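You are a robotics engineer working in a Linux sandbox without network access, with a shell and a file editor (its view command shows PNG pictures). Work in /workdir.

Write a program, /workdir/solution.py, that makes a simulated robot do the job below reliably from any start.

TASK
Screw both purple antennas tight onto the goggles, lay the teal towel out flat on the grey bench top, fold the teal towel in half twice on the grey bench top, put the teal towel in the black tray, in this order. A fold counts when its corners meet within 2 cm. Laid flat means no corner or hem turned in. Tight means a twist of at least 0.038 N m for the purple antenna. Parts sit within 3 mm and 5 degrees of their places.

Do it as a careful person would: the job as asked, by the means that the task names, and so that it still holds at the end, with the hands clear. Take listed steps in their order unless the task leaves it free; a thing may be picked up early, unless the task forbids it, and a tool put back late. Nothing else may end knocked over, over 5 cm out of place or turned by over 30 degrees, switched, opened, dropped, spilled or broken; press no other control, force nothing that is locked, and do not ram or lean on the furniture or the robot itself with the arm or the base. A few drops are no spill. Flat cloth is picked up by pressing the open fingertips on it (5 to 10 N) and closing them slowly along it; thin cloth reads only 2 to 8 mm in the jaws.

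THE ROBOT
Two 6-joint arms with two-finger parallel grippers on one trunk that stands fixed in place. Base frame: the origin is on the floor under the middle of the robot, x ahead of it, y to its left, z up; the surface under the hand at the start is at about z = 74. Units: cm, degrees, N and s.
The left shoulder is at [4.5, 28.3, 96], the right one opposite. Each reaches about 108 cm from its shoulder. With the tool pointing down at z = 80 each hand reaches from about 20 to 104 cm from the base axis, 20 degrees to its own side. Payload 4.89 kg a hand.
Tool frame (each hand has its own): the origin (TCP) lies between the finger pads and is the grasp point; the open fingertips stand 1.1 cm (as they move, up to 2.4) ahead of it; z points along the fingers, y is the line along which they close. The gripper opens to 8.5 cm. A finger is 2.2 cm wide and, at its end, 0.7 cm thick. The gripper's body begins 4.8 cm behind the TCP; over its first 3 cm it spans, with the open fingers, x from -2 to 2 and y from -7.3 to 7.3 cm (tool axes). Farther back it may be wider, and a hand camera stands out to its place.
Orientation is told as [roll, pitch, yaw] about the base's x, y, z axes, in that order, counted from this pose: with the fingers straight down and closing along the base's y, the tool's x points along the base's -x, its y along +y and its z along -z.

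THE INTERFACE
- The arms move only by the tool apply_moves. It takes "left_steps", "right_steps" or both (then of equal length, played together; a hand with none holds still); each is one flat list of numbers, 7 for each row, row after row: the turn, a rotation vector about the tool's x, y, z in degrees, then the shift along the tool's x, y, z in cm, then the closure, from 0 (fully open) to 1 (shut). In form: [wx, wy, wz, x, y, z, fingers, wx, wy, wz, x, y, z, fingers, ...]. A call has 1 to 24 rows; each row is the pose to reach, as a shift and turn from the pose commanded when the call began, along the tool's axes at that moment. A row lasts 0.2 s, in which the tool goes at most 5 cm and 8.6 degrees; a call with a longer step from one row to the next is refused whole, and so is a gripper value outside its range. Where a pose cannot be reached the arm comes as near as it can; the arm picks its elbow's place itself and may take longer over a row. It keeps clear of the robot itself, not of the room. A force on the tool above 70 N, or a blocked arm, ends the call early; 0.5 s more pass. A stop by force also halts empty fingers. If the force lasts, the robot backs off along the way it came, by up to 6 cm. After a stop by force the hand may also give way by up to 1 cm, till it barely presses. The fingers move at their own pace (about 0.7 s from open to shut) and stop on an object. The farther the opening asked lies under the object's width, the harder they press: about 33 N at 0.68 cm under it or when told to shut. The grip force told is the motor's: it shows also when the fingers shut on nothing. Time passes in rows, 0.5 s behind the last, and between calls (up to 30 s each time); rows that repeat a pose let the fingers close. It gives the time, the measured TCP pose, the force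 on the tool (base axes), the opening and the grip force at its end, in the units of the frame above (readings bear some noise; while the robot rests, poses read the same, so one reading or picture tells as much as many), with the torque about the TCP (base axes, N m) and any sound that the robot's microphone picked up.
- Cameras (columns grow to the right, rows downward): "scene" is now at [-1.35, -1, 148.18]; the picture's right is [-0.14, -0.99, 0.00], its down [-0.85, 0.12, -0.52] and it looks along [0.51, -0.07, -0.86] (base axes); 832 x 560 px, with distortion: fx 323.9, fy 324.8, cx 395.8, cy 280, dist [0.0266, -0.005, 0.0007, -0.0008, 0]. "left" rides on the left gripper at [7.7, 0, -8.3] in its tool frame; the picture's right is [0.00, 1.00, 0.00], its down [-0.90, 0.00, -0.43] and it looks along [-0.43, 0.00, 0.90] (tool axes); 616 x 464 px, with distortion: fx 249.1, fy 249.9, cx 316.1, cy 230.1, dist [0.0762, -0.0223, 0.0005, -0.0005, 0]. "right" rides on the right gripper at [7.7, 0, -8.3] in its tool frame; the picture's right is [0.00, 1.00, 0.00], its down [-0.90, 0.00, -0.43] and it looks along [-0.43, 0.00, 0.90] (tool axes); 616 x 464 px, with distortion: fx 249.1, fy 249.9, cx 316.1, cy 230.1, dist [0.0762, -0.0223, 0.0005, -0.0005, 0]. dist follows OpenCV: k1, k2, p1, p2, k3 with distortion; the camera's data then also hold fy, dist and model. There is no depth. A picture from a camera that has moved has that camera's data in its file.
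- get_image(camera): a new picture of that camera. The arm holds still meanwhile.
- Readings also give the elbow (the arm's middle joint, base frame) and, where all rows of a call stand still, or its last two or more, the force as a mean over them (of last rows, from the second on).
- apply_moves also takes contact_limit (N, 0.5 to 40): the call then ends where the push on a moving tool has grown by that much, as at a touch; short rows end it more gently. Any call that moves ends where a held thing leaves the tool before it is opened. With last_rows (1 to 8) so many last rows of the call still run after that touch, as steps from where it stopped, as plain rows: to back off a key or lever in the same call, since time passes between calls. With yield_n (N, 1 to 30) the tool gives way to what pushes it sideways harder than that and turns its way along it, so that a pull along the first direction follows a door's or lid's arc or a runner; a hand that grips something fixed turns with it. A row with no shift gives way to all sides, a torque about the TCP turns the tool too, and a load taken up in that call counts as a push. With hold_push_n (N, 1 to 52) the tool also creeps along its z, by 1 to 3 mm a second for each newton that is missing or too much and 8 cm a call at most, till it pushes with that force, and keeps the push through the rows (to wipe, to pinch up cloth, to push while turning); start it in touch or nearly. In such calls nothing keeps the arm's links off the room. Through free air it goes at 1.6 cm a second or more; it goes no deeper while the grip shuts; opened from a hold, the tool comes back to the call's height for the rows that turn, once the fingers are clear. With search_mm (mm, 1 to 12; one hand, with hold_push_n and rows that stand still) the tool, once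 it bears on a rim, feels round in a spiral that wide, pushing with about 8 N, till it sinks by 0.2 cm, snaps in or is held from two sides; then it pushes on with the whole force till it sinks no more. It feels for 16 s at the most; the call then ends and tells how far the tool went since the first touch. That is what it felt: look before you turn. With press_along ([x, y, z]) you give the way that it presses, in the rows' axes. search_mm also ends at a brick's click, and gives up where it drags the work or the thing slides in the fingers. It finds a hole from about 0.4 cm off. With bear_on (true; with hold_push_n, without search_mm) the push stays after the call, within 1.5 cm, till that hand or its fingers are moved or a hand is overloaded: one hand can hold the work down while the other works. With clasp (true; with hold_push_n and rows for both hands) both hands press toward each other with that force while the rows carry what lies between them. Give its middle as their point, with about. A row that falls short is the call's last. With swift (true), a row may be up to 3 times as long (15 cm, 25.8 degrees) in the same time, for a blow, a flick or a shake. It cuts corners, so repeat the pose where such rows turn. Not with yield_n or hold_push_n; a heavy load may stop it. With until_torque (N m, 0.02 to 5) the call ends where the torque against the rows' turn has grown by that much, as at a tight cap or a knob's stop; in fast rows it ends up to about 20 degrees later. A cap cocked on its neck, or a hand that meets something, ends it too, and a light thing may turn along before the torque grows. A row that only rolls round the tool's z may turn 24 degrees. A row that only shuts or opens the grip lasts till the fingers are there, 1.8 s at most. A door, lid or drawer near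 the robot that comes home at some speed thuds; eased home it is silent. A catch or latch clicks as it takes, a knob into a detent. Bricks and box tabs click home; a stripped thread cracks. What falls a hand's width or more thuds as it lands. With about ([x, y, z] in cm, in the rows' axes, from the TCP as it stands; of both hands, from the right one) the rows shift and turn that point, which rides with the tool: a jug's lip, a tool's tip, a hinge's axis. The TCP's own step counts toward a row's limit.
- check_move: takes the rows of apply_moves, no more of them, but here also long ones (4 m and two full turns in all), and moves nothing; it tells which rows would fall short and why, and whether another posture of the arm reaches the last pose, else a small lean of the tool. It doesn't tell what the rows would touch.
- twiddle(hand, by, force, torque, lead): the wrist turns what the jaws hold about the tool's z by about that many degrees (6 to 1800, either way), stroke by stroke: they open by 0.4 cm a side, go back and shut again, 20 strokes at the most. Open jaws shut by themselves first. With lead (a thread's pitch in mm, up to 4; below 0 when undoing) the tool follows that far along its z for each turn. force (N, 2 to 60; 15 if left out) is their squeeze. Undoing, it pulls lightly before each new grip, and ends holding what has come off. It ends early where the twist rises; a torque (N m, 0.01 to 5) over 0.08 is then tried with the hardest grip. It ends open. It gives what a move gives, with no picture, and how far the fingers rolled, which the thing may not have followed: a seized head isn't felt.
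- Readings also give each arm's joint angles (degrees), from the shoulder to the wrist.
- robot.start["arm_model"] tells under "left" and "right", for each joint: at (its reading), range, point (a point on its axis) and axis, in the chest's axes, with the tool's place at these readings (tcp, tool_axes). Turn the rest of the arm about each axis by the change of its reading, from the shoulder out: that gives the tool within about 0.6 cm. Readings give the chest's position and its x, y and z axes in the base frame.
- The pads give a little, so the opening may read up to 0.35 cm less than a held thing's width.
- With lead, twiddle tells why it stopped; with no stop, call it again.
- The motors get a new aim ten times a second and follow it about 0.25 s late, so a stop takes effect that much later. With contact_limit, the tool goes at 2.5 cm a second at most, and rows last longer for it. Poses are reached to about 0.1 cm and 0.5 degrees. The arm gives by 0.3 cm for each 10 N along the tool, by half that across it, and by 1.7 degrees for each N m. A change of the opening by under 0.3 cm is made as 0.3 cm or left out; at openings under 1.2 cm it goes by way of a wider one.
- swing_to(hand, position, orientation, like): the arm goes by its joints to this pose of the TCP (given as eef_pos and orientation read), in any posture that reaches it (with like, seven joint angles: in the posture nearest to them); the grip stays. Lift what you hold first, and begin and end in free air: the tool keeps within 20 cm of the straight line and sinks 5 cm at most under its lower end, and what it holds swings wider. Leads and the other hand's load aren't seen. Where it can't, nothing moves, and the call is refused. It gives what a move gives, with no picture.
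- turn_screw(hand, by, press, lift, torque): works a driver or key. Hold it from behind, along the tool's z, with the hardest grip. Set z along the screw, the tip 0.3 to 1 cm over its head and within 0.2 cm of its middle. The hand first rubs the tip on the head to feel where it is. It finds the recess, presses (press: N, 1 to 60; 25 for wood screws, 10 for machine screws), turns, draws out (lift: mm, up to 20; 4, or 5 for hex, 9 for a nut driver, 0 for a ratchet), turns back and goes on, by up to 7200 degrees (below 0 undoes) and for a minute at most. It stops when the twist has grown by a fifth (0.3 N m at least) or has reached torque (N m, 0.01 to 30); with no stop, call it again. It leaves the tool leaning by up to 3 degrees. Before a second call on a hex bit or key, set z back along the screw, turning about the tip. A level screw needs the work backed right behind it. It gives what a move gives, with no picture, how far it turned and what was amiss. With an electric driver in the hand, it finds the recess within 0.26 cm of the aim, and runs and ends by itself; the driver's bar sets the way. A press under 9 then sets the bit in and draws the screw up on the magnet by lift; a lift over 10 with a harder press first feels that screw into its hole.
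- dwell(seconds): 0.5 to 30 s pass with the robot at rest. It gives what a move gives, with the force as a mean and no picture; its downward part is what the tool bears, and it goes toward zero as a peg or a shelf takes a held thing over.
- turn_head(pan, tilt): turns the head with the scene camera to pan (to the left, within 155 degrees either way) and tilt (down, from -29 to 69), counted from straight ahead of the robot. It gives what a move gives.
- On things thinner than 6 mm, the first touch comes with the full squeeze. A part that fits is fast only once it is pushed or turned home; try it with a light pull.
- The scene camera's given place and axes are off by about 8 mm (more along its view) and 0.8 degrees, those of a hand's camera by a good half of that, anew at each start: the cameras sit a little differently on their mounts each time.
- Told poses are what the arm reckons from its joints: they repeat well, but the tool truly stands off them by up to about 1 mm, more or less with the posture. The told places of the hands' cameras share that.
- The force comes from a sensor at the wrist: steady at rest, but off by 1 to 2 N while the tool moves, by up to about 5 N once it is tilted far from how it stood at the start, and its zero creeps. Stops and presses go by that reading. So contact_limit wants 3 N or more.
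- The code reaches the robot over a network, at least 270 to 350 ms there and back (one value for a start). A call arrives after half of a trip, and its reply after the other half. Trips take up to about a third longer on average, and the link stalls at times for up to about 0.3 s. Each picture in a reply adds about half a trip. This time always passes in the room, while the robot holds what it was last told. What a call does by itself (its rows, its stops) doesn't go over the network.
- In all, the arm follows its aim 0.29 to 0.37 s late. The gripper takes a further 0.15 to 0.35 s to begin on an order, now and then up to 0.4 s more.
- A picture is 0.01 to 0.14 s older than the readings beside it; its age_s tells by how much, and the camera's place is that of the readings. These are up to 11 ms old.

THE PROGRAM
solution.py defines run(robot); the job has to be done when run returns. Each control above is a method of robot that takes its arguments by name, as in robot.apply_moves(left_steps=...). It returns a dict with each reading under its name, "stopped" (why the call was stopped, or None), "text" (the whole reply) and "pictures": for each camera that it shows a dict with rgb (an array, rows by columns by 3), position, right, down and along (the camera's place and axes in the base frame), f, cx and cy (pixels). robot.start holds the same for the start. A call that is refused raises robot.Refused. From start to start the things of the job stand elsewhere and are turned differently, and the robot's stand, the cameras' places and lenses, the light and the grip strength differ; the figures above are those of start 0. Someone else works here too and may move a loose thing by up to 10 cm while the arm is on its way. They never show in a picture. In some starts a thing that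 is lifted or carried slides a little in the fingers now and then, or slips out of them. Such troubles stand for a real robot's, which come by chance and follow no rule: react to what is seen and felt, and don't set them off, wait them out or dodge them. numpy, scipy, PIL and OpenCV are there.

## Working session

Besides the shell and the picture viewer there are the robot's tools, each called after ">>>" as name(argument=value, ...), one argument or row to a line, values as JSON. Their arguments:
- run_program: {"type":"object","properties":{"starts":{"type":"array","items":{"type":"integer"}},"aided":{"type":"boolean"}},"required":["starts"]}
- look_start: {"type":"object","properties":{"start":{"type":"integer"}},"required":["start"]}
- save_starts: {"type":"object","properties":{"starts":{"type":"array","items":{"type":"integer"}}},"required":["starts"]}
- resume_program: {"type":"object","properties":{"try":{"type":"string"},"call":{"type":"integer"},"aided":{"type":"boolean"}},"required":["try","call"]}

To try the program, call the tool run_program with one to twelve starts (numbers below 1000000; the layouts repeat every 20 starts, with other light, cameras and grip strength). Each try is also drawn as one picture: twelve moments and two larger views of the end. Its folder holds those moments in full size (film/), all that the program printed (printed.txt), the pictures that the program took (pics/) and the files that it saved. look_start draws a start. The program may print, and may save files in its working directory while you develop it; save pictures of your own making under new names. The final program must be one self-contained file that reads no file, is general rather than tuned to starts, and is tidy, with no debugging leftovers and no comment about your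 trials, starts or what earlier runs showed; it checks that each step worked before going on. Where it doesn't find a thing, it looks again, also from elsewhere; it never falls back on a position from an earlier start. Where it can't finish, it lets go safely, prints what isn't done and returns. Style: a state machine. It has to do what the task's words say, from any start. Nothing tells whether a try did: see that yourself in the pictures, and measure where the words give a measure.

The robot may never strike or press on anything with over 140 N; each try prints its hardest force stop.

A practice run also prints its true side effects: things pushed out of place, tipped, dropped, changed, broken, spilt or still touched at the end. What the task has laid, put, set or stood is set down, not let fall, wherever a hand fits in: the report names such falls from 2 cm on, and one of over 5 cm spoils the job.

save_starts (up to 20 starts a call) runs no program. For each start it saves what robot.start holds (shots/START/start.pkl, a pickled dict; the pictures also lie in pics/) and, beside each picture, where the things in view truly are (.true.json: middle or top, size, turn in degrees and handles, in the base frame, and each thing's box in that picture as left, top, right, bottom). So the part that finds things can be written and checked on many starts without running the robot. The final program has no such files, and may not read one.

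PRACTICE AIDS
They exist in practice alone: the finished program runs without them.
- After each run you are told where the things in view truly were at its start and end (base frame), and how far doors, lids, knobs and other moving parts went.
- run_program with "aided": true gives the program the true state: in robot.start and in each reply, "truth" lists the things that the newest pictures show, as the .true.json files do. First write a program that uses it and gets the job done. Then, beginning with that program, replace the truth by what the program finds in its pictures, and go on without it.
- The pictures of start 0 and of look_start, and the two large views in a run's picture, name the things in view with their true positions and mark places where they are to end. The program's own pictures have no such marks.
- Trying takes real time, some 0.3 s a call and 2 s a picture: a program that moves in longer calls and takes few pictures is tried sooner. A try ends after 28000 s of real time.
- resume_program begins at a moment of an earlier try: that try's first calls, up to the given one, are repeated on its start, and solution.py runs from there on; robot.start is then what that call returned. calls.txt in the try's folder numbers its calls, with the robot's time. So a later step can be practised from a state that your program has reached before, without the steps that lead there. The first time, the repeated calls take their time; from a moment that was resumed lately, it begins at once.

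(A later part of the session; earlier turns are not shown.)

```bash
cd /workdir && cat src/a_head.py src/c_arms.py src/h_main.py
```

```text
"""Screw two antennas onto video goggles, then spread, fold and stow a towel.

Lengths are in cm, angles in degrees, forces in N; places are in the base frame.
"""
import itertools

import cv2
import numpy as np
from scipy import ndimage, optimize, spatial
from scipy.spatial.transform import Rotation

LEFT, RIGHT = "left", "right"
HANDS = (LEFT, RIGHT)
SIDE = {LEFT: 1.0, RIGHT: -1.0}
UP = np.array([0.0, 0.0, 1.0])
FINGERS_DOWN = np.diag([-1.0, 1.0, -1.0])

# The gripper.
JAW_MAX = 8.5
PAD_HALF_WIDTH = 1.1
TIP_OPEN, TIP_SHUT = 1.1, 2.4
CLEAR_ROWS = 268  # Above this row of a hand's picture the fingers hide nothing.

# The arm: from the TCP to the wrist, the wrist's two offsets, and the two long links nearly stretched.
HAND_LENGTH, WRIST_BACK, WRIST_OFFSET, ARM_SPAN = 24.2, 10.0, 13.4, 80.0
ARM_NEAR = 30.5  # Low over the bench the wrist comes no nearer to the arm's root.

# The things of the job.
BENCH_ABOUT = 74.0
TOWEL_LONG, TOWEL_SHORT, CLOTH = 43.8, 29.4, 0.3
TRAY_LONG, TRAY_SHORT, TRAY_HEIGHT, TRAY_FLOOR = 28.5, 21.5, 3.5, 0.4
GOGGLES_LONG, GOGGLES_SHORT, GOGGLES_TOP = 17.2, 11.9, 4.2
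STUD_GAP, STUD_FORWARD, STUD_TOP = 11.0, 3.4, 5.2
CAP_WIDTH, CAP_TO_NUT, CAP_OVER_FOOT, ANTENNA_LENGTH = 1.66, 2.85, 3.6, 4.6
LYING_SLOPE, SEATED_FOOT, THREAD_LEAD_MM, TIGHT_TWIST = 3.0, 4.6, 0.7, 0.055


class Setback(Exception):
    """A step did not work; the state machine decides how to go on."""


# ---------------------------------------------------------------- geometry

def wrap(angle, period=360.0):
    return (angle + period / 2) % period - period / 2


def norm(v):
    return float(np.linalg.norm(v))


def unit(v):
    return np.asarray(v, float) / max(norm(v), 1e-9)


def azimuth(v):
    return float(np.degrees(np.arctan2(v[1], v[0])))


def heading(angle):
    return np.array([np.cos(np.radians(angle)), np.sin(np.radians(angle))])


def at(xy, z):
    return np.array([xy[0], xy[1], z], float)


def raised(places, z):
    return np.concatenate([places, np.full(np.shape(places)[:-1] + (1,), z)], axis=-1)


def turn(axis, angle):
    return Rotation.from_rotvec(unit(axis) * angle, degrees=True).as_matrix()


def attitude(yaw=0.0, tilt=0.0, toward=0.0):
    """Tool axes: turned by yaw, the fingers tilted from straight down toward an azimuth."""
    return turn(at(heading(toward - 90.0), 0.0), tilt) @ turn(UP, yaw) @ FINGERS_DOWN


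def split_attitude(axes):
    """The yaw and the tilt (a level rotation vector) that make up these tool axes."""
    axis = np.cross(UP, -axes[:, 2])
    tilt = unit(axis) * np.degrees(np.arctan2(norm(axis), -axes[2, 2]))
    level = Rotation.from_rotvec(-tilt, degrees=True).as_matrix() @ axes @ FINGERS_DOWN
    return azimuth(level[:, 0]), tilt


def tip_length(opening):
    """How far the fingertips stand ahead of the TCP."""
    return TIP_SHUT - (TIP_SHUT - TIP_OPEN) * (opening / JAW_MAX) ** 2.2



# ---------------------------------------------------------------- the arms

class Pose:
    """A place and attitude of a TCP, with the jaws' opening."""

    def __init__(self, position, axes, opening):
        self.position, self.axes, self.opening = np.array(position, float), axes, float(opening)

    def but(self, position=None, axes=None, opening=None, shift=(0, 0, 0)):
        return Pose((self.position if position is None else np.array(position, float)) + shift,
                    self.axes if axes is None else axes, self.opening if opening is None else opening)


class Arms:
    """Moves the two hands between poses of the base frame and takes their pictures."""

    def __init__(self, robot):
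        self.robot = robot
        self.reading = robot.dwell(seconds=0.5)
        self.aim = {hand: self.measured(hand) for hand in HANDS}
        self.mount = {}
        self.root = {hand: np.array([6.0, 42.0 * SIDE[hand], 0.0]) + self.reading["chest position"] for hand in HANDS}

    def measured(self, hand, opening=None):
        axes = Rotation.from_euler("xyz", self.reading[hand + "_orientation"], degrees=True).as_matrix()
        return Pose(self.reading[hand + "_eef_pos"], axes @ FINGERS_DOWN,
                    min(self.width(hand), JAW_MAX) if opening is None else opening)

    def width(self, hand):
        return self.reading[hand + "_gripper_width"]

    def holds(self, hand):
        return self.aim[hand].opening < 0.1 and self.width(hand) > 0.1

    def force(self, hand):
        return np.array(self.reading[hand + "_ft_force"], float)

    def yaw(self, hand):
        return split_attitude(self.aim[hand].axes)[0]

    def facing(self, hand, position):
        """The yaw at which the wrist stands in the middle of its range."""
        out = position[:2] - self.root[hand][:2]
        return azimuth(out) + SIDE[hand] * np.degrees(np.arcsin(min(1.0, WRIST_OFFSET / norm(out))))

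    def wrist_turn(self, hand, position, yaw):
        return wrap(yaw - self.facing(hand, position))

    def easier_yaw(self, hand, place, yaw, later_place=None, later_turn=0.0):
        """The yaw or its opposite, whichever leaves the wrist more room here and after a later turn."""
        swing = 0.0 if later_place is None else wrap(self.facing(hand, later_place) - self.facing(hand, place))

        def strain(choice):
            now = self.wrist_turn(hand, place, choice)
            return max(abs(now), abs(now + later_turn - swing))

        return min((yaw, yaw + 180.0), key=strain)

    def reaches(self, hand, position, axes=FINGERS_DOWN):
        wrist = position - HAND_LENGTH * axes[:, 2]
        across = at(heading(self.facing(hand, wrist) + 90.0), 0.0)
        wrist = wrist + WRIST_BACK * unit(np.cross(across, axes[:, 2])) + SIDE[hand] * WRIST_OFFSET * across
        return norm(wrist - self.root[hand]) < ARM_SPAN

    def cramped(self, hand, position, axes=FINGERS_DOWN):
        """By how much the wrist would stand too near the arm's root."""
        out = position - HAND_LENGTH * axes[:, 2] - self.root[hand]
        return ARM_NEAR - 0.4 * max(out[2] - 7.0, 0.0) - norm(out[:2])

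    def upright(self, hand, position, yaw, opening):
        """A pose with the fingers down, or leaning as little as the arm's reach demands."""
        position = np.array(position, float)
        cramped = self.cramped(hand, position)
        if cramped > 0:
            tilt = np.degrees(np.arcsin(min(cramped / HAND_LENGTH, 0.8)))
            return Pose(position, attitude(yaw, tilt, azimuth(self.root[hand] - position)), opening)
        for tilt in range(0, 65, 5):
            axes = attitude(yaw, tilt, self.facing(hand, position))
            if self.reaches(hand, position, axes):
                return Pose(position, axes, opening)
        raise Setback("a place is out of reach")

    def paths(self, goals, step, least=1):
        """Rows that lead the hands through their poses in step, the wrists staying within their range."""
        goals = {hand: goal if isinstance(goal, list) else [goal] for hand, goal in goals.items()}
        rows, last = {hand: [] for hand in goals}, dict(self.aim)
        for k in range(max(map(len, goals.values()))):
            legs, count = {}, least
            for hand, poses in goals.items():
                goal = poses[min(k, len(poses) - 1)]
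                start, end = self.coordinates(hand, last[hand]), self.coordinates(hand, goal)
                legs[hand], last[hand] = (start, end - start), goal
                shift, rotation = norm((end - start)[:3]), norm((end - start)[3:6])
                only_rolls = len(goals) == 1 and norm((end - start)[:5]) < 1e-6
                count = max(count, int(np.ceil(max(shift / step, rotation / (22.0 if only_rolls else 7.6)))))
            for hand, (start, change) in legs.items():
                for q in start + change * np.arange(1, count + 1)[:, None] / count:
                    lean = Rotation.from_rotvec([q[3], q[4], 0], degrees=True).as_matrix()
                    rows[hand].append(Pose(q[:3], lean @ attitude(q[5]), q[6] if least > 1 else last[hand].opening))
        return rows

    def coordinates(self, hand, pose):
        yaw, tilt = split_attitude(pose.axes)
        yaw = self.facing(hand, pose.position) + self.wrist_turn(hand, pose.position, yaw)
        return np.concatenate([pose.position, tilt[:2], [yaw, pose.opening]])

    def numbers(self, hand, rows):
        base, flat = self.aim[hand], []
        for row in rows:
            flat += [*Rotation.from_matrix(base.axes.T @ row.axes).as_rotvec(degrees=True),
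                     *(base.axes.T @ (row.position - base.position)), np.clip(1 - row.opening / JAW_MAX, 0, 1)]
        return [float(value) for value in flat]

    def note(self, reply, hands=()):
        """Take in a reply; the named hands are aimed anew at where they stand."""
        self.reading = reply
        for hand in hands:
            self.aim[hand] = self.measured(hand, self.aim[hand].opening)
        return reply

    def rest(self, seconds=0.5, hands=()):
        self.note(self.robot.dwell(seconds=seconds), hands)

    def miss(self, hand, pose):
        """How far the hand stands from a pose: cm, degrees."""
        now = self.measured(hand)
        return np.array([norm(now.position - pose.position),
                         np.degrees(Rotation.from_matrix(now.axes.T @ pose.axes).magnitude())])

    def play(self, rows, **options):
        """Play the hands' rows together; returns why they ended early, or None."""
        length = len(next(iter(rows.values())))
        size = int(np.ceil(length / np.ceil(length / 24)))
        for first in range(0, length, size):
            part = {hand: poses[first:first + size] for hand, poses in rows.items()}
            steps = {hand + "_steps": self.numbers(hand, poses) for hand, poses in part.items()}
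            self.reading = reply = self.robot.apply_moves(**steps, **options)
            self.aim.update({hand: poses[-1] for hand, poses in part.items()})
            stopped = reply["stopped"]
            if stopped or "hold_push_n" in options:
                self.note(reply, part)
            elif any(np.any(self.miss(hand, self.aim[hand]) > (1.2, 4.0)) for hand in part):
                self.note(reply, part)
                stopped = "the arm fell short"
            if stopped:
                log("STOP", stopped[:140], reply["text"][:0 if "left the tool" in stopped else 900].replace("\n", " | "))  # dev
                return stopped
        return None

    def move(self, goals, step=4.5):
        """Move through free air; goals maps each hand to a pose or a list of poses."""
        stopped = self.play(self.paths(goals, step))
        if stopped:
            raise Setback("a move was stopped: " + stopped)

    def touch(self, hand, depth, step=0.2):
        """Sink by this much at most; returns whether the hand met something."""
        return bool(self.play(self.paths({hand: self.aim[hand].but(shift=-depth * UP)}, step), contact_limit=3.0))

    def jaws(self, openings, rows=1, **options):
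        goals = {hand: self.aim[hand].but(opening=width) for hand, width in openings.items()}
        return self.play(self.paths(goals, 1.0, least=rows), **options)

    def view(self, camera):
        return View(self.robot.get_image(camera=camera)["pictures"][camera], self.mount.get(camera))

    def calibrate(self, hand):
        """Learn how the camera sits on the open hand; returns whether the pads showed well enough."""
        self.mount.pop(hand, None)
        self.rest()
        pose = self.measured(hand)
        self.mount[hand], agreement = fit_mount(self.view(hand), pose.position, pose.axes, self.width(hand))
        log("mount", hand, self.mount[hand].round(2), agreement)  # dev
        return agreement > 0.35


# ---------------------------------------------------------------- the job

STEPS = ("screw the antennas on", "lay the towel flat", "fold the towel twice", "put the towel in the tray")


class Job:
    """The state machine. Each state is a method that returns the next state, the last one None."""

    MOST_STATES, MOST_SETBACKS = 90, 14

    def __init__(self, robot):
        self.robot, self.arms = robot, Arms(robot)
        self.site = Site(self.arms)
        self.antennas, self.cloth = None, TowelWork(self.arms, self.site)
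        self.undone = list(STEPS)
        self.antenna = self.place = self.stud = self.towel = None
        self.setbacks = self.misses = self.lays = self.bunches = self.folds = 0

    def run(self):
        state = self.prepare
        for _ in range(self.MOST_STATES):
            log("STATE", state.__name__, "t %.0f" % self.arms.reading["t"])  # dev
            try:
                state = state()
            except (Setback, self.robot.Refused) as trouble:
                log("SETBACK", trouble, brief(self.arms, LEFT), brief(self.arms, RIGHT), ants(self.arms), tw(self.arms)); self.arms.view("scene")  # dev
                print("setback:", str(trouble)[:70])
                self.setbacks += 1
                state = self.recover if self.setbacks <= self.MOST_SETBACKS else None
            if state is None:
                break
        self.finish()

    def working_on_towel(self):
        return STEPS[0] not in self.undone

    # Setting out, recovering and ending.

    def prepare(self):
        arms, site = self.arms, self.site
        for hand in HANDS:
            if not arms.calibrate(hand):
                arms.mount.pop(hand)
        arms.move(self.cloth.park(LEFT))
        site.survey()
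        site.feel_top(site.free_spot())
        self.antennas = AntennaWork(arms, site)
        return self.choose_antenna

    def let_go(self):
        self.arms.rest(hands=HANDS)
        (self.antennas if self.antennas and not self.working_on_towel() else self.cloth).let_go()

    def recover(self):
        self.let_go()
        if self.antennas is None:
            return self.prepare
        if self.undone == [STEPS[3]]:
            self.arms.move(self.cloth.park(LEFT))
            return self.check_tray
        return self.inspect if self.working_on_towel() else self.survey

    def finish(self):
        try:
            self.let_go()
            self.arms.move({**self.cloth.park(LEFT), **self.cloth.park(RIGHT)})
        except (Setback, self.robot.Refused) as trouble:
            print("the hands could not be parked:", trouble)
        print("not done: " + ", ".join(self.undone) if self.undone else "the job is done")

    # The antennas.

    def survey(self):
        self.site.survey()
        return self.choose_antenna

    def choose_antenna(self):
        site, goggles = self.site, self.site.goggles
        if self.stud is not None:
            self.stud = min(goggles.studs, key=lambda stud: norm(stud - self.stud))
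            if not any(stud is self.stud for stud in goggles.bare):
                return self.take_seated
            self.stud = None
        if not goggles.bare:
            self.undone, self.misses = list(STEPS[1:]), 0
            self.place = site.teal.mean(axis=0) if len(site.teal) else self.cloth.lane()
            return self.inspect
        self.antennas.spot = site.free_spot()
        self.place = min(site.caps, key=lambda cap: norm(cap - self.antennas.spot), default=goggles.middle)
        return self.examine

    def examine(self):
        site, work = self.site, self.antennas
        self.antenna = work.examine(self.place, self.misses)
        if self.antenna is None:
            self.misses += 1
            self.place = site.search("a loose antenna", lambda view: min(
                find_caps(view, site.z, site.goggles), key=lambda cap: norm(cap - self.place), default=None), self.place, 26.0)
            return self.survey if self.misses % 3 == 0 else self.examine
        if self.antenna.slope > 65.0:
            return self.seat
        return self.stand if work.ready_to_stand(self.antenna) else self.fetch

    def fetch(self):
        self.antennas.fetch(self.antenna, self.setbacks)
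        self.place = self.antennas.spot
        return self.examine

    def stand(self):
        self.antennas.stand(self.antenna)
        self.place = self.antennas.spot
        return self.examine

    def seat(self):
        work = self.antennas
        foot = work.take_upright(self.antenna)
        rims = work.seen_in_hand(self.arms.view(RIGHT))
        self.stud = work.locate_stud(rims)
        work.seat(self.stud, foot, rims)
        return self.tighten

    def take_seated(self):
        self.antennas.take_upright(self.antennas.locate_seated(self.stud))
        return self.tighten

    def tighten(self):
        self.antennas.screw()
        self.stud = None
        return self.survey

    # The towel.

    def inspect(self):
        """See how far the towel has come; whatever is not as it should be is spread anew."""
        self.towel = towel = self.cloth.look(self.place)
        self.undone = list(STEPS[1:])
        if towel is None:
            return self.retrieve
        self.place = towel.middle
        seen(towel, self.folds)  # dev
        if self.folds == 2 and towel.lies_quartered():
            self.undone = list(STEPS[3:])
            return self.stow
        if self.folds >= 1 and towel.lies_halved():
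            self.undone = list(STEPS[2:])
            return self.fold_again
        self.folds = 0
        if towel.lies_flat():
            self.undone = list(STEPS[2:])
            return self.fold_once
        return self.spread

    def retrieve(self):
        self.folds = self.lays = self.misses = 0
        self.cloth.retrieve(self.place)
        self.place = self.cloth.lane() - (0.0, 12.0)
        return self.inspect

    def spread(self):
        """Lay the towel by a long hem if one shows, else open it by a tip; after a miss try the next best way."""
        cloth = self.cloth
        hem = self.towel.hem_to_lay_by(trust_folds=self.lays == 0) if self.lays < 3 else None
        ways = ([hem] if hem else []) + cloth.free_corners(self.towel)[:2]
        if self.misses >= len(ways):
            return self.retrieve
        way = ways[self.misses]
        self.place, self.lays, self.misses = cloth.lane(), self.lays + 1 if way is hem else 0, self.misses + 1
        if way is hem:
            cloth.lay_flat(*hem)
        else:
            cloth.open_heap(way)
        self.misses = 0
        return self.inspect

    def fold_once(self):
        strip = self.cloth.fold_once(self.towel, choosy=self.bunches < 2)
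        if strip is None:
            self.place, self.bunches = self.cloth.lane(), self.bunches + 1
        else:
            self.place, self.folds, self.lays, self.bunches = strip, 1, 0, 0
        return self.inspect

    def fold_again(self):
        self.place = self.cloth.fold_again(self.towel) + (TOWEL_SHORT / 4, -TOWEL_LONG / 4)
        self.folds = 2
        return self.inspect

    def stow(self):
        self.cloth.stow(self.towel)
        return self.check_tray

    def check_tray(self):
        site = self.site
        site.find_tray_again()
        towel = Towel.seen(self.arms.view(RIGHT), site.z + 1.5)
        if towel is None or norm(towel.middle - site.tray) > TRAY_LONG:
            return self.inspect
        seen(towel, "tray"); log("TRAY", (towel.middle - site.tray).round(1), site.in_tray(towel.ring))  # dev
        if site.in_tray(towel.ring) and towel.lies_quartered(leeway=0.8):
            self.undone = []
            return None
        self.undone, self.place = list(STEPS[1:]), towel.middle
        return self.retrieve


def run(robot):
    Job(robot).run()
```

```bash
cd /workdir && cat dev/e49.py | cut -c1-260; cat src/d_cloth.py
```

```text
def cycle(W, inward, kind, post, bite):
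    arms, site, rep = W.arms, W.site, W.rep
    c = corners_now(arms)[:, :2]
    if spatial.distance.pdist(c).max() > 4.5: return False
    corner = Corner(c.mean(axis=0) - 0.3 * inward, inward); yaw = azimuth(inward)
    log("CYCLE", kind, post, bite); rep("BEFORE")
    grip = W.pinch({RIGHT: corner}, {RIGHT: yaw}, 4, bite)[RIGHT].tip + bite * inward
    rep("SGRIP")
    trail, length, end = heading(yaw - 11), 26.8 - bite, grip
    start = end + length * trail
    def leaning(place, clearance, lean):
        poses = (fingertips_at(at(place, site.z + clearance), attitude(yaw, -tilt, yaw), 0.0) for tilt in range(lean, 0, -5))
        return next((pose for pose in poses if arms.reaches(RIGHT, pose.position, pose.axes)), None) or W.shut_at(RIGHT, place, clearance, yaw)
    arms.move({RIGHT: [leaning(grip + run * trail, cl, lean) for run, cl, lean in ((0, 6, 25), (4, 14, 50), (10, 24, 70), (length, length + 6, 70), (length, length + 2, 70))]}, step=3.5)
    low = 2.3 if kind == "air" else 0.5
    arms.move({RIGHT: [leaning(start - 6 * trail, length - 5, 70), leaning(end + 6 * trail, 8, 35), leaning(end + 1.5 * trail, 3, 0), leaning(end, low, 0)]}, step=2.5)
    rep("STOWED")
    axes = arms.aim[RIGHT].axes
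    def tips(depth, z, w, order=None): return fingertips_at(at(end + (depth - bite) * inward, site.z + z), axes, w, order)
    if kind == "slow": arms.jaws({RIGHT: 2.0}); arms.jaws({RIGHT: 7.5}, rows=18)
    if kind == "press":
        arms.play({RIGHT: [tips(bite, -0.1, 1.0, 0.0)] * 2 + [tips(bite, -0.1, w - 0.6, w) for w in np.linspace(1.6, 8.4, 16)] + [tips(bite, -0.1, 8.4)] * 2})
    if kind == "comb":
        arms.jaws({RIGHT: 2.4})
        arms.play({RIGHT: [tips(d, 0.3, 2.4) for d in np.linspace(bite, -0.8, 12)]})
    W.release([RIGHT], {"press": 8.4, "comb": 4.5}.get(kind, 7.5))
    rep("END")
    tip = Towel(arms.view(RIGHT), site.z + 1.5).corner_near(Corner(end - bite * inward, inward), 4.0).tip
    end = tip + bite * inward
    if post < 5:
        arms.move({RIGHT: [tips(1.2, 5, 6.8), tips(1.2, 0.12, 6.8)]}, step=2.0)
        arms.play({RIGHT: [tips(1.2, 0.12, w + 0.5, w) for w in np.linspace(6.3, post, 8)] + [tips(1.2, 0.12, post)] * 2})
        rep("SQUEEZED")
        arms.jaws({RIGHT: 6.8}, rows=6)
    else:
        arms.move({RIGHT: [tips(4.0, 7, 1.5), tips(4.0, 4.5, 1.5)]})
        arms.play({RIGHT: [tips(4.0, z, 1.5) for z in np.linspace(4.2, 1.3, 6)] + [tips(4.0, 1.3, w - 0.5, w) for w in np.linspace(2.0, 8.4, 12)] + [tips(4.0, 1.3, 8.4)] * 2})
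    arms.move({RIGHT: arms.aim[RIGHT].but(shift=10 * UP)}, step=3.0)
    rep("POST")
    return True

def run(robot):
    global P
    order = [0, 1, 3, 7, 10, 13, 17, 9, 19, 12, 4, 5, 2, 8, 11, 6, 14, 15, 18, 16]; V = order.index(layout(robot.start))
    P = dict(s=(0.6, 0.9)[V % 2], low=2.6, short=-0.25, across=-0.4, open=(4.6, 4.6, 5.6, 5.6)[V % 4], slack=(4.0, 3.0, 4.0), pat=0)
    log(P)
    job = Job(robot); job.MOST_SETBACKS = 2
    A, site, W = job.arms, job.site, job.cloth
    def prepare():
        for h in HANDS: A.calibrate(h)
        A.move(job.cloth.park(LEFT)); site.survey(); job.antennas = 1; job.undone = list(STEPS[1:])
        job.place = site.teal.mean(axis=0) if len(site.teal) else job.cloth.lane(); log("SITE", site.near, site.right, site.front, job.place)
        return job.inspect
    sp, rt = job.spread, job.retrieve
    def spread(): return sp() if A.reading["t"] < 250 else None
    def retrieve(): return rt() if A.reading["t"] < 200 else None
    def stow():
        frame = job.towel.frame(); inward = corner_of(frame, int(np.argmax(frame @ (-1.0, 1.0)))).inward
        A.move(W.park(LEFT)); A.move({RIGHT: A.upright(RIGHT, at(corners_now(A).mean(axis=0), site.z + 24.0), azimuth(inward), JAW_MAX)})
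        kinds = ["fast", "slow", "air", "press", "comb"]
        try:
            for n in range(7):
                if A.reading["t"] > 470 or not cycle(W, inward, kinds[(n + V) % 5], (3.2, 2.0, 9)[(n + V // 5) % 3], (3.8, 3.1)[(n + V // 2) % 2]): break
        except Setback as e: log("SETBACK", e)
    job.prepare, job.spread, job.retrieve, job.stow = prepare, spread, retrieve, stow
    try: job.run()
    except Exception as e:
        import traceback; log(traceback.format_exc()); print("EXC", e)


# ---------------------------------------------------------------- seeing the towel

class Corner:
    """A tip of the towel's outline, with the way into the cloth."""

    def __init__(self, tip, inward, angle=90.0):
        self.tip, self.inward, self.angle = np.array(tip, float), unit(inward), angle


class Towel:
    """What one picture shows of the towel as it lies at a height."""

    SPACING = 0.1

    def __init__(self, view, z):
        self.view, self.z = view, z
        paint = cv2.morphologyEx(view.paint("teal").astype(np.uint8), cv2.MORPH_CLOSE, np.ones((3, 3), np.uint8))
        paint = cv2.GaussianBlur(cv2.morphologyEx(paint, cv2.MORPH_OPEN, np.ones((3, 3), np.uint8)) * 255, (0, 0), 0.9)
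        fine = cv2.resize(paint, None, fx=3, fy=3, interpolation=cv2.INTER_LINEAR) > 175
        contours = cv2.findContours(fine.astype(np.uint8), cv2.RETR_EXTERNAL, cv2.CHAIN_APPROX_NONE)[0]
        contours = [c for c in contours if cv2.contourArea(c) > 2000]
        if not contours:
            raise Setback("the towel is not in view")
        pixels = (max(contours, key=cv2.contourArea)[:, 0] - 1.0) / 3
        self.whole = bool(np.all(pixels > 2) and np.all(pixels < np.array(paint.shape[::-1]) - 3))
        ring = view.on_plane(pixels, z)
        self.area = cv2.contourArea(ring.astype(np.float32), oriented=True)
        if self.area < 0:
            ring, self.area = ring[::-1], -self.area
        ring = ndimage.gaussian_filter1d(ring, 2.0, axis=0, mode="wrap")
        arc = np.concatenate([[0], np.cumsum(np.minimum(np.linalg.norm(np.diff(ring, axis=0), axis=1), 2.0))])
        even = np.arange(0, arc[-1], self.SPACING)
        self.ring = np.column_stack([np.interp(even, arc, ring[:, 0]), np.interp(even, arc, ring[:, 1])])
        self.middle = (self.ring.min(axis=0) + self.ring.max(axis=0)) / 2

    @classmethod
    def seen(cls, view, z):
        """The towel in this view, or None."""
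        try:
            return cls(view, z)
        except Setback:
            return None

    def distance(self, points):
        """How far points lie from the outline."""
        return spatial.cKDTree(self.ring).query(points)[0]

    def corners(self, chord=4.0):
        """The outline's outward corners."""
        count = int(chord / self.SPACING)
        ahead, behind = np.roll(self.ring, -count, axis=0) - self.ring, np.roll(self.ring, count, axis=0) - self.ring
        first = np.degrees(np.arctan2(ahead[:, 1], ahead[:, 0]))
        angle = (np.degrees(np.arctan2(behind[:, 1], behind[:, 0])) - first) % 360
        sharpest = angle == ndimage.minimum_filter1d(angle, 2 * count + 1, mode="wrap")
        return [Corner(self.ring[k], heading(first[k] + angle[k] / 2), angle[k])
                for k in np.flatnonzero(sharpest & (angle < 135))]

    def corner_near(self, expected, within=3.0):
        """The tip that points the same way as an expected corner and lies near it."""
        offsets = self.ring - expected.tip
        near = offsets[np.linalg.norm(offsets, axis=1) < within + 3.0]
        if len(near) > 20:
            across = heading(azimuth(expected.inward) + 90)
            depth = near @ expected.inward
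            cap = near[depth < depth.min() + 1.2] @ across
            tip = expected.tip + depth.min() * expected.inward + (cap.min() + cap.max()) / 2 * across
            if norm(tip - expected.tip) < within and np.ptp(cap) < 7.0:
                return Corner(tip, expected.inward, expected.angle)
        raise Setback("a corner of the towel is not where it was")

    def frame(self):
        """The corners, anticlockwise, of the four straight sides that fit the outline best."""
        box = cv2.boxPoints(cv2.minAreaRect(self.ring.astype(np.float32))).astype(float)
        if cv2.contourArea(box.astype(np.float32), oriented=True) < 0:
            box = box[::-1]
        lines = []
        for start, end in zip(box, np.roll(box, -1, axis=0)):
            along, inward = unit(end - start), heading(azimuth(end - start) + 90)
            run, depth = (self.ring - start) @ along / norm(end - start), (self.ring - start) @ inward
            side = (run > 0.15) & (run < 0.85) & (depth < 4.0)
            slope, gap = np.polyfit(run[side], depth[side], 1) if side.sum() > 20 else (0.0, 0.0)
            lines.append((start + gap * inward, end - start + slope * inward))
        return np.array([p + u * np.linalg.solve(np.column_stack([u, -v]), q - p)[0]
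                         for (p, u), (q, v) in zip(lines[-1:] + lines[:-1], lines)])

    def stray(self, frame):
        """How far the outline strays from a frame at the worst."""
        border = frame.astype(np.float32)
        return max(abs(cv2.pointPolygonTest(border, tuple(map(float, p)), True)) for p in self.ring[::5])

    def shade(self, places):
        """How much darker the cloth is at these places than around them."""
        brightness = np.log(self.view.light)
        return sample(ndimage.gaussian_filter(brightness, 4.0) - brightness, self.view.project(raised(places, self.z)))

    def hem_shows(self, start, end):
        """The share of a line along which a hem shows, as the outline or as a shadow on cloth below."""
        line = start + np.linspace(0.1, 0.9, 40)[:, None] * (end - start)
        strip = line[:, None] + np.linspace(-2.8, 2.8, 29)[:, None] * heading(azimuth(end - start) + 90)
        inside = self.distance(strip) > 0.8
        return float(np.mean(((self.shade(strip) * inside).max(axis=1) > 0.03) | (self.distance(line) < 1.6)))

    def creased(self, frame, margin=2.2):
        """The area within a frame, away from its sides, that the shadows of hems and creases cover."""
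        first, second = frame[1] - frame[0], frame[3] - frame[0]
        a, b = np.meshgrid(*(np.arange(margin, norm(side) - margin, 0.25) / norm(side) for side in (first, second)))
        places = frame[0] + a[..., None] * first + b[..., None] * second
        places += (a * b)[..., None] * (frame[2] - frame[1] - second)
        return float(np.sum(self.shade(places) > 0.04)) * 0.25 ** 2

    def lies_as(self, short, long, slack, stray, cut):
        """Whether the outline is that of a rectangle of this size, none of whose corners is cut short."""
        frame = self.frame()
        return bool(np.all(np.abs(np.sort(sides_of(frame)) - (short, short, long, long)) < slack)
                    and self.stray(frame) < stray and self.distance(frame).max() < cut)

    def lies_flat(self):
        return (self.lies_as(TOWEL_SHORT, TOWEL_LONG - 1.0, 3.0, 2.8, 1.8) and self.area > 0.93 * TOWEL_SHORT * TOWEL_LONG
                and self.creased(self.frame()) < 4.0)

    def lies_halved(self):
        return self.lies_as(TOWEL_SHORT / 2 + 0.5, TOWEL_LONG, 2.0, 1.4, 1.7)

    def lies_quartered(self, leeway=0.0):
        return self.lies_as(TOWEL_SHORT / 2 + 0.5, TOWEL_LONG / 2 + 0.3, 2.1 + 2 * leeway, 1.2 + leeway, 1.5 + leeway)

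    def soundest_hem(self):
        """Of a nearly open towel, the corners of the long side that is least cut short."""
        frame = self.frame()
        corners = [corner_of(frame, k) for k in range(4)]
        for corner in corners:
            corner.tip = self.ring[np.argmin(self.ring @ corner.inward)]
        gaps = np.maximum(self.distance(frame), 1.3)
        k = min(range(4), key=lambda k: max(gaps[k], gaps[(k + 1) % 4])
                + 0.5 * abs(norm(corners[k].tip - corners[(k + 1) % 4].tip) - TOWEL_LONG))
        return corners[k], corners[(k + 1) % 4]

    def long_hems(self):
        """Pairs of corners that a long hem joins, the cloth to the left of the way from first to second."""
        corners, hems = self.corners(), []
        for first, second in itertools.permutations(corners, 2):
            way = azimuth(second.tip - first.tip)
            leans = wrap(azimuth(first.inward) - way), wrap(way + 180 - azimuth(second.inward))
            fits = abs(norm(second.tip - first.tip) - TOWEL_LONG) < 3.5 and all(-5 < lean < 75 for lean in leans)
            if fits and any(c.angle > 75 and abs(lean - c.angle / 2) < 14 for c, lean in zip((first, second), leans)):
                hems.append((self.hem_shows(first.tip, second.tip), first, second))
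        return sorted(hems, key=lambda hem: -hem[0])

    def hem_to_lay_by(self, trust_folds):
        """The corners of a long hem by which the towel can be laid flat, or None."""
        if self.area > 0.85 * TOWEL_SHORT * TOWEL_LONG:
            return self.soundest_hem()
        hems = [hem for hem in self.long_hems() if hem[0] > 0.6 and trust_folds]
        return max(hems, key=lambda hem: hem[0] - 0.01 * (abs(hem[1].angle - 90) + abs(hem[2].angle - 90)))[1:] if hems else None


def sides_of(frame):
    return np.linalg.norm(np.roll(frame, -1, axis=0) - frame, axis=1)


def corner_of(frame, k):
    return Corner(frame[k % 4], unit(frame[(k + 1) % 4] - frame[k % 4]) + unit(frame[(k - 1) % 4] - frame[k % 4]))


def right_end(frame, length):
    """The index of the frame's corner that begins its right-hand end, an end between sides of this length."""
    ends = [k for k in range(4) if abs(sides_of(frame)[k - 1] - length) < 3.5]
    return min(ends, key=lambda k: frame[k, 1] + frame[(k + 1) % 4, 1])
```

```bash
cd /workdir && ls runs | tail -50 | tr '\n' ' '; for d in runs/068_start*; do echo "== $d"; grep -E '^(FOLD2|SGRIP|HANG|STOWED|END|POST)' $d/log.txt | tail -6 | cut -c1-110; done; ls runs/070_start7/pics | tail -12
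```

```text
066_start7 066_start8 067_start0 067_start1 067_start10 067_start12 067_start13 067_start17 067_start19 067_start3 067_start4 067_start5 067_start7 067_start9 068_start100 068_start101 068_start102 068_start103 068_start104 068_start105 068_start106 068_start107 068_start108 068_start109 068_start110 068_start111 069_start0 069_start1 069_start10 069_start11 069_start13 069_start2 069_start3 069_start4 069_start5 069_start6 069_start7 069_start8 070_start0 070_start1 070_start10 070_start11 070_start13 070_start2 070_start3 070_start4 070_start5 070_start6 070_start7 070_start8 == runs/068_start100
FOLD2 C(-0.0 -0.6 0.3) D(-0.1 -0.7 0.9) B(-1.8 -1.7 0.7) A(-2.3 0.2 2.6) max 2.4 (0.27, 78.3) F 1.3
SGRIP C(-1.4 -0.3 2.7) D(-1.1 -0.1 3.5) B(-2.0 -0.3 2.8) A(-2.6 0.2 6.5) max 1.6 (0.22, 81.6) F 0.6
HANG C(-7.4 6.2 38.2) D(-7.8 6.8 38.6) B(-7.8 6.1 37.9) A(-10.5 8.7 39.0) max 4.0 (0.1, 113.0) F 1.1
STOWED C(-1.0 0.6 0.6) D(-0.2 1.3 1.4) B(-1.0 1.0 1.8) A(-2.1 1.6 5.1) max 2.0 (0.21, 80.1) F 0.9
END C(-0.1 1.4 0.7) D(0.1 1.9 1.3) B(-0.7 1.0 1.4) A(-0.8 2.5 4.7) max 1.5 (0.23, 78.8) F 1.4
POST C(-0.4 1.1 0.7) D(-0.2 1.4 1.3) B(-0.9 0.5 1.6) A(-1.0 2.2 4.3) max 1.7 (0.24, 78.3) F 1.7
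== runs/068_start101
FOLD2 C(-0.4 -0.6 0.3) D(0.1 -0.2 0.8) B(0.8 -0.5 1.8) A(-0.4 0.0 2.8) max 1.3 (0.28, 78.0) F 1.2
SGRIP C(-0.5 0.6 2.8) D(-1.1 0.0 4.7) B(0.9 1.2 6.0) A(-1.4 1.0 7.4) max 2.4 (0.22, 82.4) F 1.3
HANG C(-7.6 7.0 39.6) D(-9.6 7.7 40.2) B(-8.7 9.9 41.4) A(-11.3 9.8 40.4) max 4.7 (0.1, 115.4) F 1.0
STOWED C(-1.9 0.1 0.7) D(-2.0 -0.3 2.5) B(0.4 0.9 3.9) A(-1.9 1.2 5.9) max 2.6 (0.21, 81.3) F 0.9
END C(-1.5 0.5 0.7) D(-0.3 1.7 0.8) B(1.1 1.8 1.5) A(-0.2 2.4 3.4) max 2.9 (0.25, 78.4) F 1.0
POST C(-1.7 0.0 0.7) D(-0.7 1.1 0.8) B(0.7 1.1 1.2) A(-0.3 1.6 2.9) max 2.6 (0.25, 78.4) F 0.6
== runs/068_start102
FOLD2 C(-0.3 -0.4 0.3) D(0.1 -0.1 1.1) B(0.5 -0.2 1.7) A(-0.3 -0.1 2.3) max 0.9 (0.27, 77.2) F 1.2
SGRIP C(-0.5 0.4 2.7) D(-0.5 0.2 5.3) B(0.1 1.1 5.4) A(-1.2 0.4 6.8) max 1.4 (0.22, 82.0) F 0.5
HANG C(-7.6 7.1 39.8) D(-9.3 8.7 40.8) B(-8.7 9.5 40.6) A(-10.7 9.6 40.8) max 4.0 (0.09, 114.8) F 0.8
STOWED C(-0.6 0.2 0.9) D(-0.8 -0.4 2.9) B(-0.2 0.5 3.2) A(-1.0 0.9 5.2) max 1.3 (0.21, 80.4) F 1.0
END C(0.2 1.8 0.7) D(0.6 1.3 2.0) B(1.3 1.9 3.0) A(0.2 1.7 3.6) max 1.1 (0.23, 79.3) F 1.0
POST C(0.2 2.0 0.7) D(0.6 1.4 1.8) B(1.4 2.2 2.8) A(0.1 1.5 3.3) max 1.5 (0.23, 78.9) F 0.8
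== runs/068_start103
FOLD2 C(-0.2 -0.5 0.3) D(0.0 -0.2 0.8) B(0.3 -0.5 1.9) A(-1.3 -0.3 2.6) max 1.6 (0.26, 77.5) F 1.3
SGRIP C(-0.7 0.5 3.6) D(-1.5 -0.2 4.6) B(-0.4 1.2 7.0) A(-1.7 0.5 6.7) max 1.8 (0.22, 81.6) F 0.3
HANG C(-8.3 7.5 39.9) D(-9.7 7.5 40.1) B(-10.1 10.3 40.8) A(-11.0 9.2 40.2) max 3.3 (0.08, 114.8) F 0.4
STOWED C(-0.6 1.0 0.9) D(-1.0 0.1 2.8) B(-0.3 0.8 5.1) A(-1.9 1.2 5.4) max 1.6 (0.23, 80.1) F 0.7
END C(-1.9 -0.4 0.7) D(-1.0 0.4 1.5) B(-0.8 0.1 3.0) A(-1.7 0.1 3.6) max 1.2 (0.24, 78.6) F 1.0
POST C(-1.5 -0.1 0.7) D(-0.7 0.6 1.6) B(-0.4 0.4 3.2) A(-1.3 0.4 3.8) max 1.2 (0.25, 78.3) F 0.7
== runs/068_start104
FOLD2 C(-0.1 -0.6 0.3) D(0.0 -0.2 0.8) B(0.4 -0.5 1.4) A(-1.3 -0.5 2.5) max 1.7 (0.27, 77.4) F 1.6
SGRIP C(-0.2 0.5 2.9) D(-1.1 -0.2 4.3) B(-0.7 0.4 6.7) A(-2.1 1.0 6.3) max 2.0 (0.22, 81.5) F 0.9
HANG C(-7.7 7.5 39.8) D(-9.5 7.6 40.0) B(-10.5 9.6 40.7) A(-10.8 9.3 39.2) max 3.6 (0.1, 114.7) F 1.2
STOWED C(-0.3 0.8 0.9) D(-1.0 0.2 2.3) B(-1.2 0.0 4.4) A(-2.4 1.7 4.9) max 2.3 (0.21, 80.4) F 0.7
END C(0.4 1.7 0.7) D(0.2 2.4 1.7) B(0.5 2.4 3.1) A(-0.9 2.2 3.6) max 1.4 (0.24, 78.0) F 0.6
POST C(0.1 1.4 0.7) D(0.2 2.3 1.4) B(0.8 2.6 2.5) A(-0.9 2.0 3.2) max 1.8 (0.25, 77.9) F 0.9
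== runs/068_start105
FOLD2 C(-0.2 -0.5 0.3) D(0.1 -0.3 0.8) B(-0.4 -0.6 1.2) A(-2.1 -0.2 2.2) max 2.1 (0.27, 77.2) F 1.6
SGRIP C(-0.2 0.7 3.3) D(-1.1 -0.2 5.0) B(-1.2 0.0 5.8) A(-2.1 1.4 6.9) max 2.1 (0.22, 82.4) F 0.9
HANG C(-7.7 7.7 39.5) D(-9.5 8.1 40.1) B(-10.1 8.7 40.3) A(-11.1 10.3 39.1) max 4.3 (0.09, 114.3) F 0.8
STOWED C(0.1 0.8 1.2) D(-1.2 -0.0 3.5) B(-1.0 0.3 4.3) A(-2.6 2.0 5.9) max 3.0 (0.21, 81.0) F 0.5
END C(1.0 2.3 1.2) D(1.0 2.5 2.0) B(0.8 2.2 2.8) A(-0.8 2.9 4.0) max 1.9 (0.23, 79.8) F 0.7
POST C(0.9 1.7 0.7) D(1.1 2.6 1.1) B(1.0 2.2 2.0) A(-0.4 3.0 3.1) max 1.8 (0.23, 79.4) F 0.6
== runs/068_start106
FOLD2 C(-0.2 -0.3 0.3) D(0.3 -0.0 0.7) B(0.7 -0.0 1.1) A(-1.3 0.2 2.2) max 2.0 (0.28, 77.0) F 1.0
SGRIP C(-0.6 0.2 3.7) D(-1.0 0.6 5.5) B(0.2 1.0 5.5) A(-1.7 1.3 7.1) max 1.9 (0.22, 81.7) F 1.1
HANG C(-8.4 7.2 40.2) D(-9.9 8.4 40.3) B(-9.0 9.1 40.9) A(-11.1 9.6 39.8) max 3.6 (0.09, 114.9) F 1.1
STOWED C(-0.1 0.5 1.7) D(-0.3 0.5 3.0) B(0.0 0.6 4.0) A(-2.2 1.5 5.3) max 2.4 (0.21, 80.0) F 1.0
END C(-0.4 0.2 1.3) D(-0.6 0.7 2.2) B(-0.2 0.8 2.6) A(-1.4 1.2 4.6) max 1.4 (0.23, 79.2) F 1.2
POST C(0.3 1.1 1.1) D(0.1 1.5 1.8) B(0.4 1.6 2.3) A(-0.8 1.8 4.2) max 1.3 (0.24, 78.5) F 0.6
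== runs/068_start107
FOLD2 C(-0.5 -0.8 0.3) D(-0.2 -0.4 0.6) B(0.2 -0.8 1.1) A(-1.2 0.4 2.7) max 1.8 (0.27, 78.0) F 1.4
SGRIP C(-0.2 0.3 2.9) D(-0.7 -0.3 4.1) B(-0.2 -0.5 5.7) A(-1.7 0.9 7.0) max 2.1 (0.22, 82.1) F 0.6
HANG C(-7.9 7.1 40.4) D(-8.9 7.2 40.8) B(-9.8 8.3 41.8) A(-11.2 9.6 40.3) max 4.1 (0.09, 115.8) F 0.7
STOWED C(-0.7 0.0 0.7) D(-0.7 -0.2 2.3) B(-0.2 -0.5 3.7) A(-1.7 1.5 5.7) max 2.5 (0.23, 80.9) F 0.8
END C(-0.9 -0.1 0.7) D(0.7 2.5 0.7) B(1.7 2.2 2.6) A(0.3 2.6 3.9) max 3.5 (0.26, 78.7) F 0.7
POST C(-0.7 0.2 0.7) D(0.7 2.5 1.0) B(1.4 2.4 1.3) A(0.2 2.2 3.6) max 3.0 (0.26, 78.5) F 0.9
== runs/068_start108
FOLD2 C(-0.2 -0.5 0.3) D(0.3 0.2 0.6) B(0.5 -0.2 2.0) A(-0.2 -0.1 2.4) max 0.8 (0.27, 77.4) F 0.9
SGRIP C(-0.5 1.3 2.7) D(-0.2 0.4 3.9) B(1.0 1.4 5.5) A(-0.9 0.7 6.8) max 2.0 (0.21, 82.4) F 1.9
HANG C(-7.5 7.8 38.9) D(-8.4 7.9 40.0) B(-8.6 10.1 40.9) A(-10.9 9.6 40.5) max 3.8 (0.1, 114.9) F 1.5
STOWED C(-0.8 0.4 1.1) D(-0.3 -0.1 2.4) B(-0.1 0.1 4.4) A(-1.9 0.1 5.5) max 1.8 (0.21, 81.4) F 1.7
END C(-0.1 0.8 0.7) D(0.6 1.3 0.7) B(1.5 1.8 2.3) A(0.2 1.2 3.9) max 1.9 (0.26, 78.8) F 1.0
POST C(-0.5 0.2 0.7) D(0.1 0.6 0.7) B(1.2 1.3 1.4) A(0.0 0.6 3.0) max 2.0 (0.25, 78.0) F 1.1
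== runs/068_start109
FOLD2 C(-0.3 -0.6 0.4) D(-0.0 -0.3 1.5) B(0.2 -0.4 2.1) A(-1.0 0.3 2.6) max 1.3 (0.27, 77.3) F 1.2
SGRIP C(-0.6 0.7 3.3) D(-1.2 -0.0 4.2) B(-0.4 0.7 5.0) A(-1.6 0.3 7.9) max 1.3 (0.21, 82.2) F 1.2
HANG C(-8.1 7.7 40.1) D(-9.3 7.8 40.4) B(-9.0 8.9 40.7) A(-11.8 10.2 41.1) max 4.5 (0.1, 115.1) F 1.3
STOWED C(-0.6 0.6 2.0) D(-1.0 0.4 3.1) B(-0.5 0.6 3.6) A(-1.5 0.9 6.9) max 1.0 (0.21, 81.0) F 1.1
END C(-0.0 1.8 0.7) D(0.4 2.0 2.7) B(1.2 2.4 4.2) A(-0.3 1.5 5.4) max 1.7 (0.25, 79.5) F 1.1
POST C(0.1 1.9 0.7) D(0.2 1.9 2.6) B(1.1 2.2 4.0) A(-0.1 1.6 5.2) max 1.3 (0.24, 79.4) F 1.2
== runs/068_start110
FOLD2 C(0.0 -0.4 0.3) D(0.1 -0.0 1.5) B(0.2 -0.2 2.1) A(-1.0 0.5 2.5) max 1.4 (0.27, 77.3) F 0.8
SGRIP C(-0.7 0.3 4.0) D(-0.5 0.4 5.2) B(-0.4 0.6 5.7) A(-1.7 0.5 7.6) max 1.3 (0.21, 82.3) F 0.5
HANG C(-8.8 7.5 39.7) D(-9.0 8.6 40.2) B(-9.3 9.1 40.5) A(-11.5 9.8 40.4) max 3.5 (0.09, 114.5) F 0.1
STOWED C(-0.8 0.3 2.5) D(-0.3 0.6 3.2) B(-0.6 0.4 4.2) A(-1.7 0.7 6.4) max 1.4 (0.21, 80.7) F 0.7
END C(0.4 2.2 0.7) D(0.8 2.1 2.0) B(0.9 1.9 2.6) A(0.2 1.8 3.4) max 0.7 (0.24, 78.5) F 0.8
POST C(0.3 2.0 0.7) D(0.5 1.7 1.8) B(0.6 1.7 2.5) A(-0.0 1.5 3.6) max 0.6 (0.24, 78.5) F 0.4
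== runs/068_start111
FOLD2 C(-0.3 -0.6 0.3) D(-0.4 -0.6 0.9) B(-0.1 -1.1 1.3) A(-2.3 -0.3 3.3) max 2.3 (0.27, 77.5) F 1.2
SGRIP C(-0.5 -0.2 2.8) D(-1.1 -0.3 4.9) B(-0.9 -0.2 5.6) A(-2.5 1.1 7.1) max 2.3 (0.21, 82.1) F 1.2
HANG C(-7.7 6.6 40.4) D(-9.3 7.8 40.8) B(-10.0 8.3 41.1) A(-11.3 9.9 39.7) max 4.8 (0.09, 115.1) F 1.1
STOWED C(-1.9 0.1 0.6) D(-0.8 0.7 2.9) B(-1.2 0.4 3.8) A(-2.8 2.2 5.7) max 2.5 (0.21, 80.8) F 1.2
END C(-0.3 1.9 1.7) D(0.3 2.7 3.1) B(0.4 2.6 3.7) A(-1.9 2.3 5.0) max 2.3 (0.22, 80.1) F 1.2
POST C(-0.2 2.0 1.7) D(0.2 2.7 3.0) B(0.3 2.6 3.6) A(-1.9 2.2 4.8) max 2.2 (0.23, 80.1) F 1.4
161_left.json
161_left.png
166_right.json
166_right.png
186_left.json
186_left.png
191_right.json
191_right.png
211_left.json
211_left.png
216_right.json
216_right.png
```

```bash
cd /workdir && sed -n '/def stow_closed/,/def run/p' dev/e23.py | cut -c1-240; sed -n '/def run/,$p' dev/e23.py | cut -c1-240; grep -l "stow" dev/e*.py | tr '\n' ' '; ls -ld --time-style=+%H:%M runs/0[2-4]*_start0 | awk '{print $6, $7}' | tr '\n' ';'
```

```text
def stow_closed(W, t, near, depth):
    arms, site = W.arms, W.site; frame = t.frame(); k = int(np.argmin(np.linalg.norm(frame - near, axis=1)))
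    s, l = sorted((frame[(k + 1) % 4] - frame[k], frame[k - 1] - frame[k]), key=norm); inward = unit(unit(s) + unit(l))
    tip = t.corner_near(Corner(frame[k], inward), 6.0).tip
    grip = tip + depth * inward; diagonal = 2 * (frame.mean(axis=0) - grip); length = norm(diagonal) + 0.0
    turning = wrap(site.tray_heading + 180.0 - azimuth(l))
    end = site.tray + turn(UP, turning)[:2, :2] @ (grip - frame.mean(axis=0)); trail = heading(azimuth(diagonal) + turning)
    start = end + (length - 1.0) * trail
    yaw = arms.easier_yaw(RIGHT, grip, azimuth(inward), end, turning); axes = {RIGHT: attitude(yaw)}
    arms.move(W.park(LEFT))
    W.gather(W.press({RIGHT: grip}, axes, JAW_MAX, 0.0, 4.0), axes, JAW_MAX); log("  width", arms.width(RIGHT), "turn %.0f len %.1f" % (turning, length)); W.rep("SGRIP")
    W.confirm([RIGHT]); sense = np.sign(turning) if abs(arms.wrist_turn(RIGHT, end, yaw + turning) - arms.wrist_turn(RIGHT, grip, yaw)) < 200 else 1
    arms.move({RIGHT: [W.shut_at(RIGHT, grip + 0.3 * diagonal, 0.6 * length, yaw), W.shut_at(RIGHT, grip + 0.4 * diagonal, length + 14, yaw),
                       W.shut_at(RIGHT, start, length + 14, yaw + turning), W.shut_at(RIGHT, start, length + 3, yaw + turning)]}, step=3.5)
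    W.confirm([RIGHT]); W.rep("SHANG")
    arms.move({RIGHT: [W.shut_at(RIGHT, place, clearance, yaw + turning) for place, clearance in ((start - 8 * trail, length - 5), (end + 3 * trail, 6), (end, 1.0))]}, step=2.5)
    W.rep("STOWED"); arms.jaws({RIGHT: 4.5}, rows=4); arms.move({RIGHT: arms.aim[RIGHT].but(shift=14 * UP)}); arms.rest(1.0); W.rep("FREE")
def run(robot):
def run(robot):
    global P
    A = Arms(robot); s0 = robot.start
    VAR = [3, 10, 11, 13, 15, 16, 17, 9, 4, 0, 7, 12].index(layout(s0))
    P = dict(first=(TOWEL_LONG, TOWEL_SHORT)[VAR % 2], pre=(0, 1)[VAR // 2 % 2], hi=(80, 50, 80)[VAR // 4], bite=(1.8, 1.8, 3.2)[VAR // 4])
    site = TrueSite(s0); W = TowelWork(A, site); log("variant", VAR, P, site.near, site.right)
    calib(A, LEFT); calib(A, RIGHT)
    place = np.array(things(s0, "teal towel")[0]["centre"][:2]); stage = 0; lays = 0; fails = 0; by_hem = False; smoothed = False
    for it in range(16):
        try:
            if A.reading["t"] > 240 and stage == 0: print("slow"); return
            t = W.look(place); f = t.frame(); place = np.array([site.near + 15, site.right + 22])
            log("STATE", stage, "t %.0f" % A.reading["t"], "sides", sides_of(f).round(1), "misfit %.1f creased %.1f area %.0f" % (t.misfit(f), t.creased(f), t.area), [round(h[0], 2) for h in t.long_hems()])
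            if stage == 1:
                pre = P["pre"] * (45 if P["first"] == TOWEL_LONG else 30)
                end, way = quarter(W, t, pre, P["bite"] - 0.9 * P["pre"], P["hi"]); place = end + 12 * heading(way); stage = 2; continue
            if stage == 2:
                stow_closed(W, t, end, 1.8); t = W.look(site.tray, 28, RIGHT); f = t.frame(); log("END", sides_of(f).round(1), (f - site.tray).round(1).tolist(), A.reading["t"]); print("done", VAR); return
            if t.area > 1200 and not smoothed and t.misfit(f) < 2.2:
                cs = tips_of(t); smoothed = True
                for k in range(4):
                    if 35 < norm(cs[k].tip - cs[k - 1].tip) < 42.8: W.smooth(cs[k], cs[k - 1]); c = corners_now(A); log("SMOOTHED", sides_of(c).round(1), tw(A)[1:])
                continue
            if t.lies_flat() or (lays >= 3 and t.area > 1200): place = halve(W, t, P["first"], P["hi"]); stage = 1; continue
            smoothed = False
            if t.area > 1100: W.lay_flat(*t.soundest_hem()); lays += 1; by_hem = False; continue
            hems = [h for h in t.long_hems() if h[0] > 0.6]
            if hems and not by_hem:
                best = max(hems, key=lambda h: h[0] - 0.01 * (abs(h[1].angle - 90) + abs(h[2].angle - 90)))
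                W.lay_flat(best[1], best[2]); lays += 1; by_hem = True; continue
            by_hem = False; W.open_heap(t)
        except Setback as e:
            log("SETBACK", e, brief(A, LEFT), brief(A, RIGHT)); A.view("scene"); fails += 1
            if fails > 1 or stage: print("setback", stage, str(e)[:40]); return
            recover(A, W)
dev/e10.py dev/e11.py dev/e12.py dev/e14.py dev/e16.py dev/e19.py dev/e21.py dev/e22.py dev/e23.py dev/e24.py dev/e25.py dev/e26.py dev/e27.py dev/e28.py dev/e29.py dev/e30.py dev/e31.py dev/e32.py dev/e33.py dev/e34.py dev/e35.py dev/e36.py dev/e37.py dev/e38.py dev/e40.py dev/e42.py dev/e43.py dev/e49.py dev/e51.py dev/e52.py dev/e9.py 06:14 runs/028_start0;06:31 runs/029_start0;06:54 runs/031_start0;07:05 runs/032_start0;07:57 runs/034_start0;08:30 runs/035_start0;08:48 runs/036_start0;09:02 runs/037_start0;09:19 runs/038_start0;09:40 runs/039_start0;09:59 runs/040_start0;10:18 runs/041_start0;10:41 runs/042_start0;11:06 runs/043_start0;11:32 runs/044_start0;11:54 runs/045_start0;12:17 runs/046_start0;13:01 runs/048_start0;13:24 runs/049_start0;
```

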